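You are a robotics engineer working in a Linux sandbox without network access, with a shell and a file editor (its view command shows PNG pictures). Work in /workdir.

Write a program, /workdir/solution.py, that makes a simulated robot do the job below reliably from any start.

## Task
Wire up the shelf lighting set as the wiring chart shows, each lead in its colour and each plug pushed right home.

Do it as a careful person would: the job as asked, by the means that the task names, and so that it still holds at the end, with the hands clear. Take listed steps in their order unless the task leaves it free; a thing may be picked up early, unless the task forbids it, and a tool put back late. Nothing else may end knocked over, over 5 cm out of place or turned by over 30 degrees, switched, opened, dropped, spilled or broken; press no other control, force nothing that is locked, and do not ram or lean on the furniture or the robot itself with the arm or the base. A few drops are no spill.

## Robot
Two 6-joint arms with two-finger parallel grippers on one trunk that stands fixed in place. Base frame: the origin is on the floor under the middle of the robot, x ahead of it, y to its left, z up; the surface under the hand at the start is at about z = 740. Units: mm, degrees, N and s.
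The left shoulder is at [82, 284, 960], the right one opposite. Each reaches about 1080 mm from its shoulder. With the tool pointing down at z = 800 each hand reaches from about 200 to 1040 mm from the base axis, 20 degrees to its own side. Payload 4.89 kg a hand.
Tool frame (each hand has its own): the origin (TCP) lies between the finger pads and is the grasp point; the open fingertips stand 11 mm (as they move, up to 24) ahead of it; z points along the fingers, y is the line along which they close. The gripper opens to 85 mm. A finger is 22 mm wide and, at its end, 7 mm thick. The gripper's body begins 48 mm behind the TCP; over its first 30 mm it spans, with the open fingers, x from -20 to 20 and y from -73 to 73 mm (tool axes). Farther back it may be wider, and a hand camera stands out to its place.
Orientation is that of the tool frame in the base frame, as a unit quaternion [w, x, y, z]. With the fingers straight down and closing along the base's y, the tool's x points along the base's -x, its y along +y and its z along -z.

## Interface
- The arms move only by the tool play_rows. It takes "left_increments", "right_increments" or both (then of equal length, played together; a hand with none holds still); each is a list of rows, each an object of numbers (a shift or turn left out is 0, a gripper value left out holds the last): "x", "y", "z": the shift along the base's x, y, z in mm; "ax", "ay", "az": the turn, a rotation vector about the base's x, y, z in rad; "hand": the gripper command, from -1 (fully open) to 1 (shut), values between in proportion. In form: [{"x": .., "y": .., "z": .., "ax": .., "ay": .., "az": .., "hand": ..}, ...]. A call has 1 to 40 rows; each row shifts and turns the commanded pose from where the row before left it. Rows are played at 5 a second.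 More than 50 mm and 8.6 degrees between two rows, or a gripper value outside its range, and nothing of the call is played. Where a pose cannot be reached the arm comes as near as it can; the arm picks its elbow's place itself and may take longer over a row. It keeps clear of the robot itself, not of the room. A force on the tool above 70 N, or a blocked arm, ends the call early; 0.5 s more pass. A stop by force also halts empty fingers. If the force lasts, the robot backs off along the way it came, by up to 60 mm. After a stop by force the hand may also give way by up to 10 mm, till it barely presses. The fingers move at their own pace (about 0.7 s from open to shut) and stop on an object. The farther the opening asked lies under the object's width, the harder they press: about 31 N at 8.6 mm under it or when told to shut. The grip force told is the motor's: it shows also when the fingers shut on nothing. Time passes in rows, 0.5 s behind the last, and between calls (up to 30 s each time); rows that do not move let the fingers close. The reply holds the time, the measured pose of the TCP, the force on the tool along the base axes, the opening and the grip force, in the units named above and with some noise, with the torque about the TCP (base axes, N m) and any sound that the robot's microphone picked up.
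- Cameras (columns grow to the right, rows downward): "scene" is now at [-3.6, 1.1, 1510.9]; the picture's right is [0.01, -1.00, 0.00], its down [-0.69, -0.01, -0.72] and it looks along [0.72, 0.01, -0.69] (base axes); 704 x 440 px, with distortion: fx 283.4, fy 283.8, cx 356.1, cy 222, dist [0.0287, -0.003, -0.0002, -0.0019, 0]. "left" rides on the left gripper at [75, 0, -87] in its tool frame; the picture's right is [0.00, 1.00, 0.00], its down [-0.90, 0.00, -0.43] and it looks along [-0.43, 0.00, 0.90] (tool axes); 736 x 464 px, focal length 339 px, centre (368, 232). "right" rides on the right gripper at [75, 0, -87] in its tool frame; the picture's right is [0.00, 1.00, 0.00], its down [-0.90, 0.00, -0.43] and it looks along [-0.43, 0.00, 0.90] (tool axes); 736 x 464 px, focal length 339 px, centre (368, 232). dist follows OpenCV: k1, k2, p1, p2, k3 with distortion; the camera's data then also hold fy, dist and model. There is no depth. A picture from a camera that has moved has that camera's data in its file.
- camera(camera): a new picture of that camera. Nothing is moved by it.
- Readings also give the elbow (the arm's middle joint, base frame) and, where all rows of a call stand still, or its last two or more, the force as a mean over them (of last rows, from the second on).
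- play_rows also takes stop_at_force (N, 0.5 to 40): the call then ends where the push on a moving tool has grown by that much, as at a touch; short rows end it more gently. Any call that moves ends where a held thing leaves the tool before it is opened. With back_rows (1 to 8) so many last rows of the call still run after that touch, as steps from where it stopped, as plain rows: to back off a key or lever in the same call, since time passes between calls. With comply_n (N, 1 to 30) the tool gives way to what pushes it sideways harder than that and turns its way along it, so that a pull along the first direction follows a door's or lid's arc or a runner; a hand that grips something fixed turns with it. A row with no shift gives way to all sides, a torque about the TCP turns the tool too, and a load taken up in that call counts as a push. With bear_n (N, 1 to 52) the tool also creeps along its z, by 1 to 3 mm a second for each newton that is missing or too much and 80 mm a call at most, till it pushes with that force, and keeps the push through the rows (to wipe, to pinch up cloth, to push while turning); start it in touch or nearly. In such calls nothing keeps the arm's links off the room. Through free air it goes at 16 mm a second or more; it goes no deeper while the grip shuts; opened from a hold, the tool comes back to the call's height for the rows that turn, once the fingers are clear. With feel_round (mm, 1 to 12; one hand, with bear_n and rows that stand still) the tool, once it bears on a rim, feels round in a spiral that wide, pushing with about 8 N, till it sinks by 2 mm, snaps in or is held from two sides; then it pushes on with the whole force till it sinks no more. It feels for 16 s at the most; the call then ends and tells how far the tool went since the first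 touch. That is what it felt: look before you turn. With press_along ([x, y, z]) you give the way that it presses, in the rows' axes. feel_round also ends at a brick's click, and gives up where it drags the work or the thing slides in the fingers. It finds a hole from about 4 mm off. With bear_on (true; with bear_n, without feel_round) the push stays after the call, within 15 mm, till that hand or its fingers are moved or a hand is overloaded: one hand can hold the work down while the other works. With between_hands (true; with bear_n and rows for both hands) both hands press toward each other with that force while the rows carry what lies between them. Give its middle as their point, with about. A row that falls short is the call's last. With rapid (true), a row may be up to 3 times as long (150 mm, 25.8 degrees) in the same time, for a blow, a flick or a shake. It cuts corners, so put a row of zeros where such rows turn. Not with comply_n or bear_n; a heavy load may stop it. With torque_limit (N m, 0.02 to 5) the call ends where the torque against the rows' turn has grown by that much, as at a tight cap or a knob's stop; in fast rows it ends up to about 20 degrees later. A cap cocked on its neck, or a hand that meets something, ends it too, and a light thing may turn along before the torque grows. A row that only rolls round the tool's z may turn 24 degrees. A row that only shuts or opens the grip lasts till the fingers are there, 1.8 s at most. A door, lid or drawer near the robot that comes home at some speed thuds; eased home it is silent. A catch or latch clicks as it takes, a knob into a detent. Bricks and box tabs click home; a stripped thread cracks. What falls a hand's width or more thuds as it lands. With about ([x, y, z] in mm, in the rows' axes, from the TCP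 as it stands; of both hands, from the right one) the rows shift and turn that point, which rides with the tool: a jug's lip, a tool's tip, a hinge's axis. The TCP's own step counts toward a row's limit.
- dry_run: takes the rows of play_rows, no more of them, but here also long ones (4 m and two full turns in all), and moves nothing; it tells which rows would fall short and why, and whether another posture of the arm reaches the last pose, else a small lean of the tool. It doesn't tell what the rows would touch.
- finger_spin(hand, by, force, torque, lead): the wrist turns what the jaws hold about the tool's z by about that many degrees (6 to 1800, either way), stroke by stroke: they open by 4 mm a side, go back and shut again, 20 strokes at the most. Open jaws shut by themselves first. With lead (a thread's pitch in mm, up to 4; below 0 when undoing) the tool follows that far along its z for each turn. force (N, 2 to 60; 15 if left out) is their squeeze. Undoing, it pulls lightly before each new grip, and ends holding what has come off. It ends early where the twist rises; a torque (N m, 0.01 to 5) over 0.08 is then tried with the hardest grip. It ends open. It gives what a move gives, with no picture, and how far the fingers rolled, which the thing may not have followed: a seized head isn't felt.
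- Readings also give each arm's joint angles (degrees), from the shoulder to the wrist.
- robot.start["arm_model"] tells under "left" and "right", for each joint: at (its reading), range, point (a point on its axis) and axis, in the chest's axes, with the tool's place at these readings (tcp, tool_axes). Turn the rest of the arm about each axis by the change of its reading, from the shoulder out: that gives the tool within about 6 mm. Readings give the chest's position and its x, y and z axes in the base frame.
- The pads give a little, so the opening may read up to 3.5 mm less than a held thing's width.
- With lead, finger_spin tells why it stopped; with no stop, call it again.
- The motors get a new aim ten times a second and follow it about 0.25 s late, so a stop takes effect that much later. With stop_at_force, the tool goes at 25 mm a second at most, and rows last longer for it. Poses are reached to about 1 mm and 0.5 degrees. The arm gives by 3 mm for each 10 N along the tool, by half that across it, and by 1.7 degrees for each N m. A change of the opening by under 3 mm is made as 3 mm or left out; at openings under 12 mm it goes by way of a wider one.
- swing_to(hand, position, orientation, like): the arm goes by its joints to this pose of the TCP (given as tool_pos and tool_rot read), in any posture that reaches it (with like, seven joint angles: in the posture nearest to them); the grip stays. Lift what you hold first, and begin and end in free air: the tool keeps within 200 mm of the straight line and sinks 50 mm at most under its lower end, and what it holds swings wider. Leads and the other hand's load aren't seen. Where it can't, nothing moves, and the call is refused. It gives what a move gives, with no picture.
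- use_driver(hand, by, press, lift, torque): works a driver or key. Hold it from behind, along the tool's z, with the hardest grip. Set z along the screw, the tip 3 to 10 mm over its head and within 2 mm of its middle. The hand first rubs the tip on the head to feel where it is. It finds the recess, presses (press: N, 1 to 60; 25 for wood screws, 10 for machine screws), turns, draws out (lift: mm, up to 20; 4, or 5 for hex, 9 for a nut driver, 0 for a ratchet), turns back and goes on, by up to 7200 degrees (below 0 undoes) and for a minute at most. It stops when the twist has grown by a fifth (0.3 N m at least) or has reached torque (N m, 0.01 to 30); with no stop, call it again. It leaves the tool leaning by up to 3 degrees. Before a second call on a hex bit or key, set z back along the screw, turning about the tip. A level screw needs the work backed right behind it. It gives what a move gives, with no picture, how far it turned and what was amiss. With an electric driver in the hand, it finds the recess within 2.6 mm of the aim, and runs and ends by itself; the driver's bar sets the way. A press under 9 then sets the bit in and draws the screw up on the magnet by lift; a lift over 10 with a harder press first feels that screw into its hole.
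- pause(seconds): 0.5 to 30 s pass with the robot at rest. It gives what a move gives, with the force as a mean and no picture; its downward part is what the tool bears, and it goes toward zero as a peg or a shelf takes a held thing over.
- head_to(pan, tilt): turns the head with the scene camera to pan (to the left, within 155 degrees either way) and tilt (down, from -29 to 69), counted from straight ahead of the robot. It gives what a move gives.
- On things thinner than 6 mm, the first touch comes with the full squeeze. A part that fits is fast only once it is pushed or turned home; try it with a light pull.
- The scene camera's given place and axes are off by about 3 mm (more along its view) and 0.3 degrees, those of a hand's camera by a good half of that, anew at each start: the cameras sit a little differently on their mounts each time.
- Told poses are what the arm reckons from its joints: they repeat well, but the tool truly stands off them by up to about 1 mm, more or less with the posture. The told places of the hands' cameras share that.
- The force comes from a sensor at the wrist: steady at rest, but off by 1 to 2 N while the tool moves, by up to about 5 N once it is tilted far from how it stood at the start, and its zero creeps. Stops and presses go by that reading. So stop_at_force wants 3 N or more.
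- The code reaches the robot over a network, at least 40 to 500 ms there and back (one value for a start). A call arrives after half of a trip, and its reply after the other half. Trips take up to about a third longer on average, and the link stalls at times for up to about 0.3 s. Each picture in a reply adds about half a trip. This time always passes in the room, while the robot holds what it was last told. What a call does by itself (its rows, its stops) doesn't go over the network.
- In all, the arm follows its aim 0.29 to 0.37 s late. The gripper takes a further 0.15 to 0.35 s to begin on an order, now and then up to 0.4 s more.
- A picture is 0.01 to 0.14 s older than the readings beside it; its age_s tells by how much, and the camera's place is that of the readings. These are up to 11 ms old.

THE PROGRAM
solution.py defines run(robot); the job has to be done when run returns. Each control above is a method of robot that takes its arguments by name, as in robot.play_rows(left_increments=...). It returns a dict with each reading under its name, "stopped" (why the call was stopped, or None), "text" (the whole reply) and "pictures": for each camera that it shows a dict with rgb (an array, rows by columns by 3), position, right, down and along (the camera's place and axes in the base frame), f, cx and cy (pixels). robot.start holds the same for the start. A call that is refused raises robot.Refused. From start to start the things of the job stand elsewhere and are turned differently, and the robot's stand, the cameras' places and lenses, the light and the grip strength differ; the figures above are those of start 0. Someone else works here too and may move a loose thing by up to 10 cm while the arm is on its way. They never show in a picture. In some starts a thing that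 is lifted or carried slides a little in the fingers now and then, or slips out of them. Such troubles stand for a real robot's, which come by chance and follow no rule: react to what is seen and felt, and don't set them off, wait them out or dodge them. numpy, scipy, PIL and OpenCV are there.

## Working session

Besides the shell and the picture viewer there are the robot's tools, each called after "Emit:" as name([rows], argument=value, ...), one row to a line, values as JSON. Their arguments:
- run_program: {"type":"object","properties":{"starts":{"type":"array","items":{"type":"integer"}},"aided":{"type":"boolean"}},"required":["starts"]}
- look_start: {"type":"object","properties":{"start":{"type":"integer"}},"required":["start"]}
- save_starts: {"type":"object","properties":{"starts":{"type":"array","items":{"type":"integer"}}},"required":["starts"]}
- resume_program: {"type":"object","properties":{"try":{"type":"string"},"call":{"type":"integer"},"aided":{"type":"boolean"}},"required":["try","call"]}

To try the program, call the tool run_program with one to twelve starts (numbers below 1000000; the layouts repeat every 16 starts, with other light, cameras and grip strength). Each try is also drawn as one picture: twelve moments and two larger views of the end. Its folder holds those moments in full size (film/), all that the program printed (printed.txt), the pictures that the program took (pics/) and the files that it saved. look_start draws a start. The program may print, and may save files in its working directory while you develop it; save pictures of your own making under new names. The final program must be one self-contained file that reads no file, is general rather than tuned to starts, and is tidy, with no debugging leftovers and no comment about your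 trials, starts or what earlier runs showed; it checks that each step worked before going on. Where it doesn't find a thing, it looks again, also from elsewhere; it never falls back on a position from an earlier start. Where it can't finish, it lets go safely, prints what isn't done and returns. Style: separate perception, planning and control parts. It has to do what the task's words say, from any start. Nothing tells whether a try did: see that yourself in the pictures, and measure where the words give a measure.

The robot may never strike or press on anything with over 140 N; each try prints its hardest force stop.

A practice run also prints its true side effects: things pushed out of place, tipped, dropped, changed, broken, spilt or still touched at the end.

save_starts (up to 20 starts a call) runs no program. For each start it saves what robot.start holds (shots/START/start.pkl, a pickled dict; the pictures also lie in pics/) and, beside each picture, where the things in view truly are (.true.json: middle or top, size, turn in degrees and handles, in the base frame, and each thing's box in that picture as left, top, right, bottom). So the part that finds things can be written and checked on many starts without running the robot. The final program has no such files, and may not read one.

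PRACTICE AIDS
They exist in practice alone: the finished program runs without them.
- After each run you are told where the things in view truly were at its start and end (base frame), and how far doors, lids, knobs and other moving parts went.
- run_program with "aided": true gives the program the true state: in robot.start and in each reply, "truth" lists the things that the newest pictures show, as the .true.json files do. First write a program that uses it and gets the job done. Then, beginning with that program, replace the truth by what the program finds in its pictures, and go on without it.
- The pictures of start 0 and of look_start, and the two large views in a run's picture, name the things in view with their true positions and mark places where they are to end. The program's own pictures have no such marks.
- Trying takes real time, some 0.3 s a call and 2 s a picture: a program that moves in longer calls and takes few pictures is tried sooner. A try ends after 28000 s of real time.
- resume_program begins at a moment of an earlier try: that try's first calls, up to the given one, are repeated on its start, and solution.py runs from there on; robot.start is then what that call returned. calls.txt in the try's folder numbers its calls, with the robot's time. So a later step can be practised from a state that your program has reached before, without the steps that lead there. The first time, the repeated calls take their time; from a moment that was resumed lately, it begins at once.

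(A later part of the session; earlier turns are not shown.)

View /workdir/v/a.png

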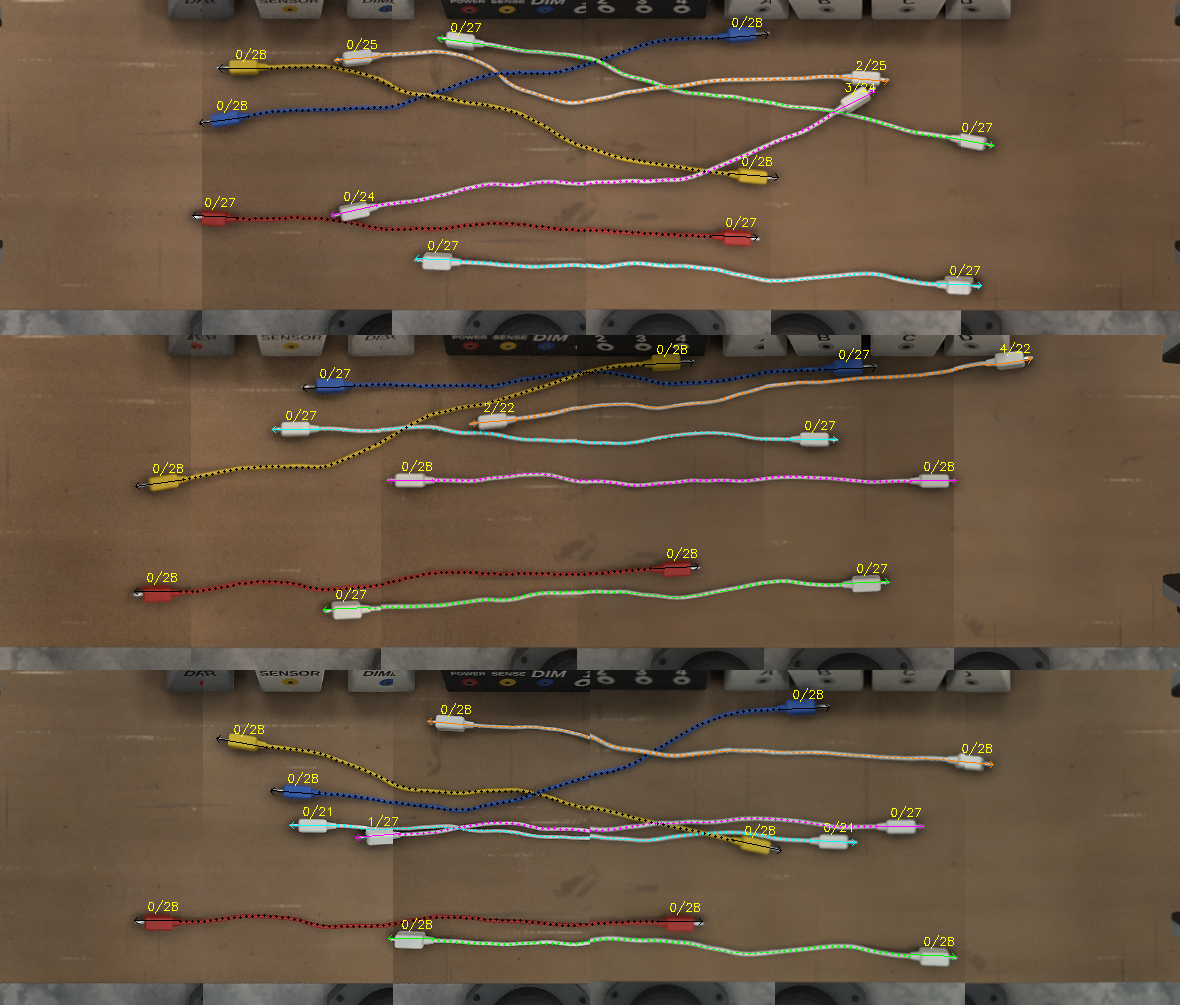

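```bash
cd /workdir/dev; ls -la . src; cat build.sh; cat src/00_head.py src/10_geometry.py
```

```text
.:
total 132
drwxr-xr-x 4 agent agent  4096 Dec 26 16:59 .
drwxr-xr-x 8 agent agent  4096 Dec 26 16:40 ..
drwxr-xr-x 2 agent agent  4096 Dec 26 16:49 __pycache__
-rw-r--r-- 1 agent agent  3939 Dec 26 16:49 base.py
-rwxr-xr-x 1 agent agent    51 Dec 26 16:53 build.sh
-rw-r--r-- 1 agent agent   796 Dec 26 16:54 data.py
-rw-r--r-- 1 agent agent   990 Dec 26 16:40 e1.py
-rw-r--r-- 1 agent agent  1722 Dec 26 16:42 e2.py
-rw-r--r-- 1 agent agent   688 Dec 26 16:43 e3.py
-rw-r--r-- 1 agent agent  2588 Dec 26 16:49 e4.py
-rw-r--r-- 1 agent agent  1626 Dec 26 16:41 kin.py
-rw-r--r-- 1 agent agent  1292 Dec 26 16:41 m1.py
-rw-r--r-- 1 agent agent   858 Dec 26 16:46 m2.py
-rw-r--r-- 1 agent agent   679 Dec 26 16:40 sheet.py
-rw-r--r-- 1 agent agent 46692 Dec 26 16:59 sol.py
drwxr-xr-x 2 agent agent  4096 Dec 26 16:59 src
-rw-r--r-- 1 agent agent   583 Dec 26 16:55 t1.py
-rw-r--r-- 1 agent agent   767 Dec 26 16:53 t2.py
-rw-r--r-- 1 agent agent   495 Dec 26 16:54 t3.py
-rw-r--r-- 1 agent agent  1694 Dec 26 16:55 t4.py
-rw-r--r-- 1 agent agent  1489 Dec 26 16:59 t5.py
-rw-r--r-- 1 agent agent  1644 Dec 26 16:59 viz.py

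src:
total 64
drwxr-xr-x 2 agent agent  4096 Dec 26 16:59 .
drwxr-xr-x 4 agent agent  4096 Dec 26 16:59 ..
-rw-r--r-- 1 agent agent  1313 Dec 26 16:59 00_head.py
-rw-r--r-- 1 agent agent  7105 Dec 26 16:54 10_geometry.py
-rw-r--r-- 1 agent agent 13624 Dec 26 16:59 20_setup_vision.py
-rw-r--r-- 1 agent agent 24650 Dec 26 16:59 30_lead_vision.py
#!/bin/bash
cd /workdir/dev; cat src/*.py > sol.py
"""Wires up the shelf lighting set as its wiring chart shows.

Parts: geometry, perception (pictures -> sockets, chart, plugs, leads), planning (what to do
next, with which hand and grip), control (guarded motions and skills) and the job itself.
Lengths are in mm and angles in degrees, in the base frame, unless a name says otherwise.
"""
import itertools
import math
from dataclasses import dataclass, field

import cv2
import numpy as np
from scipy import ndimage
from scipy.optimize import least_squares, linear_sum_assignment
from scipy.spatial.transform import Rotation

cv2.setNumThreads(1)

HANDS = ("left", "right")
COLOURS = ("red", "yellow", "blue", "white")
LETTERS = "ABCD"
UP = np.array([0.0, 0.0, 1.0])

# The robot
BENCH_Z = 740.0
CAMERA_MOUNT = np.array([75.0, 0.0, -87.0])
FULL_OPENING = 85.0
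PAD_HALF_WIDTH = 11.0
PAD_THICKNESS = 7.0
TIP_OPEN = 11.0                 # fingertips ahead of the TCP, jaws wide open
TIP_SHUT = 24.0                 # the same with the jaws nearly shut

# The lighting set
BODY_LENGTH = 27.0
BODY_WIDTH = 13.0
BOOT_LENGTH = 10.0
PIN_LENGTH = {"red": 9.0, "yellow": 14.0, "blue": 14.0, "white": 9.0}
PIN_RADIUS = {"red": 2.75, "yellow": 1.75, "blue": 1.75, "white": 2.75}
CORD_LENGTH = 480.0
CORD_RADIUS = 2.0
RING_RADIUS = 7.5
SOCKET_HEIGHT = 23.8
BOX_HEIGHT = 62.0


# ======================================================================================
# Geometry
# ======================================================================================

def direction(heading):
    """Level unit vector at this angle from the base's x."""
    angle = math.radians(heading)
    return np.array([math.cos(angle), math.sin(angle), 0.0])


def heading_of(vector):
    return math.degrees(math.atan2(vector[1], vector[0]))


def wrap(angle):
    return (angle + 180.0) % 360.0 - 180.0


def frame(heading, pitch=0.0, roll=0.0):
    """Axes (forward, left, up) of something turned to a heading, nose raised by pitch."""
    return Rotation.from_euler("ZYX", [heading, -pitch, roll], degrees=True).as_matrix()


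def tool_axes(heading, tilt):
    """Tool pointing down and leaning forward by tilt, camera behind, jaws closing sideways."""
    return frame(heading, tilt) @ np.diag([-1.0, 1.0, -1.0])


def grid(xs, ys):
    return np.stack(np.meshgrid(xs, ys, indexing="ij"), -1)


def sample(image, uv, outside=0):
    """Bilinear samples of an image at (column, row) positions of any shape."""
    flat = np.asarray(uv, np.float32).reshape(-1, 2)
    count = len(flat)
    padded = np.zeros((-(-count // 1024) * 1024, 2), np.float32)
    padded[:count] = flat
    values = cv2.remap(image, padded.reshape(-1, 1024, 2), None, cv2.INTER_LINEAR,
                       borderValue=(outside,) * 4)
    return values.reshape(len(padded), -1)[:count].reshape(np.shape(uv)[:-1] + image.shape[2:])


@dataclass
class Pose:
    """A TCP position with the tool's heading and forward tilt."""
    point: np.ndarray
    heading: float
    tilt: float

    @property
    def axes(self):
        return tool_axes(self.heading, self.tilt)

    def shifted(self, shift):
        return Pose(self.point + shift, self.heading, self.tilt)

    def at_height(self, z):
        return Pose(np.array([self.point[0], self.point[1], z]), self.heading, self.tilt)

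    @staticmethod
    def for_camera(place, heading, tilt):
        return Pose(np.asarray(place, float) - tool_axes(heading, tilt) @ CAMERA_MOUNT, heading, tilt)


class View:
    """A hand camera's picture with its pinhole model and the tool pose it was taken from."""

    def __init__(self, picture, tool_point, tool_rotation, opening, mount, mount_axes):
        self.rgb = np.ascontiguousarray(picture["rgb"])
        self.focal = float(picture["f"])
        self.centre = np.array([picture["cx"], picture["cy"]], float) - 0.5
        if picture.get("dist") is not None:
            lens = np.array([[self.focal, 0, self.centre[0]],
                             [0, picture.get("fy", self.focal), self.centre[1]], [0, 0, 1]])
            square = lens.copy()
            square[1, 1] = self.focal
            self.rgb = cv2.undistort(self.rgb, lens, np.array(picture["dist"], float), None, square)
        self.tool_point, self.tool_rotation, self.opening = tool_point, tool_rotation, opening
        self.axes = tool_rotation @ mount_axes
        self.place = self.from_tool(mount)

    def depth(self, points):
        return (points - self.place) @ self.axes[:, 2]

    def project(self, points):
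        local = (points - self.place) @ self.axes
        return self.centre + self.focal * local[..., :2] / np.maximum(local[..., 2:], 1.0)

    def rays(self, uv):
        flat = (np.asarray(uv, float) - self.centre) / self.focal
        return flat @ self.axes[:, :2].T + self.axes[:, 2]

    def on_plane(self, uv, point, normal):
        rays = self.rays(uv)
        return self.place + rays * (((point - self.place) @ normal) / (rays @ normal))[..., None]

    def from_tool(self, points):
        return self.tool_point + points @ self.tool_rotation.T

    def to_tool(self, points):
        return (points - self.tool_point) @ self.tool_rotation

    def gripper_mask(self):
        """True where the hand's own fingers and links fill the picture."""
        mask = np.zeros(self.rgb.shape[:2], np.uint8)
        half = self.opening / 2
        tip = TIP_OPEN + (TIP_SHUT - TIP_OPEN) * math.sqrt(max(0.0, 1 - (half / 42.5) ** 2))
        for side in (-1, 1):
            parts = ([(x, y, z) for x in (-12, 12) for y in (half - 1, half + 15)
                      for z in (tip + 1.5, tip - 40)],
                     [(x, y, z) for x in (-20, 20) for y, z in
                      ((half - 1, tip - 38), (half + 32, tip - 30), (75, -55), (10, -55))])
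            for corners in parts:
                uv = self.project(self.from_tool(np.array(corners, float) * [1, side, 1]))
                cv2.fillConvexPoly(mask, cv2.convexHull(uv.round().astype(np.int32)), 1)
        mask[-25:] = 1
        return mask > 0


class Kinematics:
    """One arm's chain, for telling beforehand whether poses are in reach."""
    JOINTS = [0, 1, 3, 4, 5, 6]
    LIMIT_MARGIN = 4.0
    LEAST_ELBOW_BEND = 22.0

    def __init__(self, start, hand):
        model = start["arm_model"][hand]
        chest = np.array(start["chest axes"], float).T
        origin = np.array(start["chest position"], float)
        self.rest = np.radians(np.array(model["at"], float)[self.JOINTS])
        limits = np.array(model["range"], float)[self.JOINTS] + [self.LIMIT_MARGIN, -self.LIMIT_MARGIN]
        limits[2, 0] = self.LEAST_ELBOW_BEND
        self.limits = np.radians(limits)
        self.points = np.array(model["point"], float)[self.JOINTS] @ chest.T + origin
        axes = np.array(model["axis"], float)[self.JOINTS] @ chest.T
        self.axes = axes / np.linalg.norm(axes, axis=1, keepdims=True)
        self.tcp = chest @ np.array(model["tcp"], float) + origin
        self.tool = chest @ np.array(model["tool_axes"], float).T

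    def forward(self, angles):
        rotation, shift, points, axes = np.eye(3), np.zeros(3), [], []
        for point, axis, turn in zip(self.points, self.axes, angles - self.rest):
            points.append(rotation @ point + shift)
            axes.append(rotation @ axis)
            step = cv2.Rodrigues(axis * turn)[0]
            shift = shift + rotation @ (point - step @ point)
            rotation = rotation @ step
        return rotation @ self.tcp + shift, rotation @ self.tool, np.array(points), np.array(axes)

    def reaches(self, pose):
        """Whether the arm gets there in its usual posture, well within its joints' ranges."""
        angles, goal = self.rest.copy(), pose.axes
        angles[5] += math.radians(pose.heading) * self.axes[5, 2]
        for _ in range(25):
            tcp, rotation, points, axes = self.forward(angles)
            error = np.r_[pose.point - tcp, 300 * cv2.Rodrigues(goal @ rotation.T)[0].ravel()]
            if np.linalg.norm(error) < 1.0:
                return bool(np.all((angles >= self.limits[:, 0]) & (angles <= self.limits[:, 1])))
            jacobian = np.vstack([np.cross(axes, tcp - points).T, 300 * axes.T])
            step = np.linalg.solve(jacobian.T @ jacobian + 25 * np.eye(6), jacobian.T @ error)
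            angles = angles + step * min(1.0, 0.4 / np.abs(step).max())
            angles[2] = max(angles[2], 0.15)
        return False
```

```bash
cd /workdir/dev; cat src/20_setup_vision.py
```

```text
# ======================================================================================
# Perception: the hand cameras' mounts, the sockets and the chart
# ======================================================================================

PAD_OUTLINE = (9.6, 10.2, 6.4)      # x and z of a pad's rounded corner, and its plate's thickness


def true_mount(views):
    """Where a camera really sits (tool axes), from the outline of the open fingers."""
    view, edges, outward = views[0], [], []
    half, side_x = view.opening / 2, PAD_HALF_WIDTH
    corner_x, corner_z, plate = PAD_OUTLINE
    for side in (-1, 1):
        for first, last, count, normal in (
                ((corner_x, half + 1.5, corner_z), (corner_x, half + 5, corner_z), 10, (0, 0, 1)),
                ((5, half, TIP_OPEN), (-5, half, TIP_OPEN), 8, (0, -1, 0)),
                ((-side_x, half, TIP_OPEN - 8), (-side_x, half, TIP_OPEN - 30), 10, (0, -1, 0)),
                ((side_x, half + plate, TIP_OPEN - 4), (side_x, half + plate, TIP_OPEN - 9), 6, (0, 1, 0))):
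            edges.append(np.linspace(first, last, count) * [1, side, 1])
            outward.append(np.tile(np.array(normal) * [1, side, 1], (count, 1)))
    edges, outward = view.from_tool(np.vstack(edges)), np.vstack(outward) @ view.tool_rotation.T
    brightness = np.mean([np.sqrt(v.rgb.max(-1).astype(np.float32)) for v in views], axis=0)
    brightness = cv2.GaussianBlur(brightness, (0, 0), 0.7)
    error = np.zeros(3)
    for step, count in ((0.5, 12), (0.1, 6)):
        steps = np.arange(-count, count + 1) * step
        errors = error + np.stack(np.meshgrid(steps, steps, steps), -1).reshape(-1, 3)
        moved = edges - (errors @ view.tool_rotation.T)[:, None]
        contrast = (sample(brightness, view.project(moved + 0.45 * outward))
                    - sample(brightness, view.project(moved - 0.45 * outward)))
        error = errors[(contrast.mean(1) - 0.002 * (errors ** 2).sum(1)).argmax()]
    return view.to_tool(view.place) + error


@dataclass(eq=False)
class Socket:
    point: np.ndarray
    colour: str
    on_controller: bool
    glyph: np.ndarray = None        # the letter printed over it, if any
    name: str = ""


@dataclass
class Row:
    """The boxes' front faces: a point on them and the way that plugs go in."""
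    middle: np.ndarray
    heading: float
    sockets: list

    @property
    def inward(self):
        return direction(self.heading)

    @property
    def leftward(self):
        return direction(self.heading + 90)

    def gap(self, points):
        """How far points lie in front of the faces."""
        return (self.middle - points) @ self.inward


def face_picture(view, point, leftward, half_width, below, above, step):
    """The upright plane through a point, seen square on; also each pixel's place."""
    offsets = grid(np.arange(above, -below - 1e-6, -step), np.arange(half_width, -half_width - 1e-6, -step))
    places = point + offsets[..., :1] * UP + offsets[..., 1:] * leftward
    return sample(view.rgb, view.project(places)).astype(np.float32), places


def ring_response(picture, step):
    """How well each pixel of a square-on picture does as the middle of a socket's ring and hole."""
    logs = cv2.GaussianBlur(np.log(picture + 12), (0, 0), 0.6 / step)
    gx, gy = cv2.Sobel(logs, -1, 1, 0) / (8 * step), cv2.Sobel(logs, -1, 0, 1) / (8 * step)
    energy = (gx ** 2 + gy ** 2).mean(-1) + 0.025 ** 2
    cos2, sin2 = (gx ** 2 - gy ** 2).mean(-1) / energy, (2 * gx * gy).mean(-1) / energy
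    reach = math.ceil(10 / step)
    dy, dx = np.mgrid[-reach:reach + 1, -reach:reach + 1] * step
    radius, angle = np.hypot(dx, dy), np.arctan2(dy, dx)

    def mean_over(image, weight, factor=1.0):
        return cv2.filter2D(image, -1, (weight * factor / weight.sum()).astype(np.float32))

    def roundness(weight):
        return np.maximum(mean_over(cos2, weight, np.cos(2 * angle)) + mean_over(sin2, weight, np.sin(2 * angle)), 0)

    rim, hole = np.exp(-0.5 * ((radius - RING_RADIUS) / 0.6) ** 2), np.exp(-0.5 * ((radius - 3.0) / 0.7) ** 2)
    quarters = np.array([roundness(rim * np.maximum(np.cos(angle - turn), 0) ** 4)
                         for turn in np.arange(4) * math.pi / 2])
    bright = logs.max(-1)
    ring = 1.0 * (np.abs(radius - 5.5) < 0.7)
    level = mean_over(bright, ring)
    spread = np.sqrt(np.maximum(mean_over(bright ** 2, ring) - level ** 2, 0))
    dark_hole = np.clip((level - mean_over(bright, 1.0 * (radius < 1.3))) / 0.2, 0.3, 1)
    return np.sqrt((quarters.min(0) + quarters.mean(0)) / 2 * roundness(hole)) * dark_hole / (1 + (spread / 0.2) ** 2)


def peak_offset(values):
    """Where between three samples their parabola peaks."""
    bend = values[0] - 2 * values[1] + values[2]
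    return 0.0 if bend >= 0 else float(np.clip(0.5 * (values[0] - values[2]) / bend, -0.5, 0.5))


def ring_peaks(picture, places, step, least):
    """(response, place) of the rings in a square-on picture."""
    response = ring_response(picture, step)
    peaks = (response == ndimage.maximum_filter(response, round(16 / step))) & (response > least)
    found = []
    for i, j in np.argwhere(peaks[1:-1, 1:-1]) + 1:
        place = (places[i, j] + peak_offset(response[i - 1:i + 2, j]) * (places[i + 1, j] - places[i, j])
                 + peak_offset(response[i, j - 1:j + 2]) * (places[i, j + 1] - places[i, j]))
        found.append((float(response[i, j]), place))
    return found


def rings_in_view(view, socket_z):
    """Sockets that a picture shows, as (response, place), trying several distances to the faces."""
    leftward, step, best = np.array([0.0, 1.0, 0.0]), 0.6, []
    for distance in (110, 135, 160, 185, 215, 250):
        point = np.array([view.place[0] + distance, view.place[1], socket_z])
        picture, places = face_picture(view, point, leftward, 1.15 * distance, 24, 24, step)
        rings = ring_peaks(picture, places, step, 0.55)
        if sum(r for r, _ in rings) > sum(r for r, _ in best):
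            best = rings
    return [(r, view.on_plane(view.project(p), socket_z * UP, UP)) for r, p in best]


def socket_from(view, point, leftward):
    """Reads a socket's colour, the shade of its box and the letter over it."""
    step = 0.4
    picture, places = face_picture(view, point, leftward, 14, 12, 26, step)
    radius = np.linalg.norm(places - point, axis=-1)
    ring = np.median(picture[(radius > 4.8) & (radius < 6.5)], axis=0) + 4
    face = np.median(picture[(radius > 9) & (radius < 12) & (places[..., 2] < point[2] + 5)], axis=0) + 4
    red, blue = math.log(ring[0] / ring[1]), math.log(ring[2] / ring[1])
    colour = "red" if red > 0.5 else "yellow" if blue < -0.65 else "blue" if blue - red > 0.5 else "white"
    grey = picture.mean(-1)[:round(18 / step)]
    letters = glyphs(1 - grey / np.maximum(np.percentile(grey, 85, axis=1, keepdims=True), 1), 8 / step, 17 / step)
    glyph = min(letters, key=lambda g: abs(g[0][0] - grey.shape[1] / 2))[1] if letters else None
    return Socket(point, colour, bool(face.mean() < 55 and face.max() < 0.75 * ring.max()), glyph)


def find_row(views, bench_z):
    """All sockets that the pictures show, from left to right, or None."""
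    socket_z = bench_z + SOCKET_HEIGHT
    seen = [(response, place, view) for view in views for response, place in rings_in_view(view, socket_z)]
    if len(seen) < 4:
        return None
    places = np.array([place for _, place, _ in seen])
    lines = [np.polyfit([a[1], b[1]], [a[0], b[0]], 1) for a, b in itertools.combinations(places, 2)
             if abs(a[1] - b[1]) > 100]
    if not lines:
        return None
    inside = max((np.abs(np.polyval(line, places[:, 1]) - places[:, 0]) < 5 for line in lines), key=np.sum)
    line = np.polyfit(places[inside, 1], places[inside, 0], 1)
    row = Row(places[inside].mean(0), -math.degrees(math.atan(line[0])), [])
    seen = [(view.on_plane(view.project(place), row.middle, row.inward), view)
            for (_, place, view), keep in zip(seen, inside) if keep]
    for place, view in sorted(seen, key=lambda s: abs(s[0][1] - s[1].place[1])):
        if all(np.linalg.norm(place - socket.point) > 15 for socket in row.sockets):
            socket = socket_from(view, place, row.leftward)
            socket.point = np.array([place[0], place[1], socket_z])
            row.sockets.append(socket)
    row.sockets.sort(key=lambda socket: -socket.point[1])
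    row.middle = (row.sockets[0].point + row.sockets[-1].point) / 2
    return row


def socket_in_view(view, expected, row):
    """Where a picture shows the socket on its face, near the expected place, or None."""
    step = 0.35
    picture, places = face_picture(view, expected, row.leftward, 18, 18, 18, step)
    rings = [r for r in ring_peaks(picture, places, step, 0.45) if np.linalg.norm(r[1] - expected) < 6]
    return max(rings, key=lambda ring: ring[0])[1] if rings else None


GLYPH_SIZE = 24


def normal_glyph(ink):
    glyph = cv2.GaussianBlur(cv2.resize(ink, (GLYPH_SIZE, GLYPH_SIZE), interpolation=cv2.INTER_AREA), (0, 0), 1.3)
    glyph = glyph - glyph.mean()
    return glyph / (np.linalg.norm(glyph) + 1e-9)


def glyphs(ink, lowest, highest):
    """(middle, normalised picture) of each blot of ink that is as high as a letter."""
    _, labels, boxes, middles = cv2.connectedComponentsWithStats((ink > 0.55 * np.percentile(ink, 98)).astype(np.uint8))
    return [(middles[k], normal_glyph((ink * (labels == k))[y:y + h, x:x + w].astype(np.float32)))
            for k, (x, y, w, h, _) in enumerate(boxes) if k and lowest <= h <= highest and 0.5 * h <= w <= 1.4 * h]


def drawn_letters():
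    """Plain sans-serif A, B, C and D."""
    def arc(x, y, rx, ry, first, last):
        angles = np.radians(np.linspace(first, last, 20))
        return list(zip(x + rx * np.cos(angles), y + ry * np.sin(angles)))

    strokes = {"A": [[(8, 96), (50, 4), (92, 96)], [(24, 68), (76, 68)]],
               "B": [[(10, 7)] + arc(58, 28, 26, 21, -90, 90) + [(10, 49)],
                     [(10, 7), (10, 93)] + arc(60, 71, 30, 22, 90, -90)],
               "C": [arc(52, 50, 43, 43, 35, 325)],
               "D": [[(10, 7), (10, 93)] + arc(42, 50, 48, 43, 90, -90) + [(10, 7)]]}
    letters = []
    for letter in LETTERS:
        canvas = np.zeros((100, 100), np.uint8)
        cv2.polylines(canvas, [np.array(s).round().astype(np.int32) for s in strokes[letter]], False, 1, 15)
        letters.append(normal_glyph(canvas.astype(np.float32)))
    return letters


def read_letters(found):
    """The order of A to D that fits these glyphs best, or None where they don't fit."""
    if len(found) != len(LETTERS) or any(glyph is None for glyph in found):
        return None
    fit = np.array([[float((glyph * letter).sum()) for letter in drawn_letters()] for glyph in found])
    rows, columns = linear_sum_assignment(-fit)
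    if fit[rows, columns].min() < 0.55 or (fit.argmax(1) != columns).sum() > 1:
        return None
    return [LETTERS[k] for k in columns]


def chart_bars(view):
    """The coloured lines of the chart from top to bottom: (colour, left end, right end), in an
    upright copy of the picture, which is returned too."""
    picture = np.ascontiguousarray(view.rgb[::-1, ::-1])
    logs = np.log(cv2.GaussianBlur(picture.astype(np.float32), (0, 0), 0.8) + 8)
    paper = cv2.morphologyEx(logs, cv2.MORPH_CLOSE, np.ones((21, 1), np.uint8))
    tint = logs - paper
    red, blue = tint[..., 0] - tint[..., 1], tint[..., 2] - tint[..., 1]
    masks = {"red": (red > 0.45) & (blue > -0.3), "yellow": (blue < -0.4) & (red < 0.45), "blue": blue - red > 0.45}
    options = []
    for colour, mask in masks.items():
        mask = cv2.morphologyEx(mask.astype(np.uint8), cv2.MORPH_CLOSE, np.ones((3, 5), np.uint8))
        _, labels, boxes, _ = cv2.connectedComponentsWithStats(mask)
        bars = []
        for k, (x, _, w, _, area) in enumerate(boxes):
            if k and w > 60 and area < 0.1 * w * w:
                rows, columns = np.nonzero(labels == k)
                line = np.polyfit(columns, rows, 1)
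                bars.append((colour, np.array([x, np.polyval(line, x)]), np.array([x + w, np.polyval(line, x + w)])))
        options.append(bars)
    for bars in itertools.product(*options):
        bars = sorted(bars, key=lambda bar: bar[2][1])
        length = np.linalg.norm(bars[1][2] - bars[1][1])
        steps = np.diff([np.r_[bar[1], bar[2]] for bar in bars], axis=0)
        if np.abs(steps[1] - steps[0]).max() < 0.05 * length and 0.1 * length < steps[0, 3] < 0.35 * length:
            return bars, picture
    return None, picture


def read_chart(view):
    """The lights' letters for channels 1 to 4, or None where the picture doesn't show them well."""
    bars, picture = chart_bars(view)
    if bars is None:
        return None
    grey = picture.astype(np.float32).mean(-1)
    start, down, across = bars[2][2], bars[2][2] - bars[1][2], bars[2][2] - bars[2][1]
    found = []
    for _ in LETTERS:
        start = start + down
        offsets = grid(np.linspace(-0.6, 0.6, 60), np.linspace(0.04, 0.85, 200))
        cell = sample(grey, start + offsets[..., :1] * down + offsets[..., 1:] * across, 255)
        ink = 1 - cell / cv2.morphologyEx(cell, cv2.MORPH_CLOSE, np.ones((15, 15), np.uint8)).clip(1)
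        word = sorted((g for g in glyphs(ink, 15, 32) if abs(g[0][1] - 30) < 15), key=lambda g: g[0][0])
        if len(word) < 3 or word[-1][0][0] < 115:
            return None
        found.append(word[-1][1])
        miss = (word[-1][0][1] - 29.5) / 50
        start, down = start + miss * down, down * (1 + 0.5 * miss)
    return read_letters(found)
```

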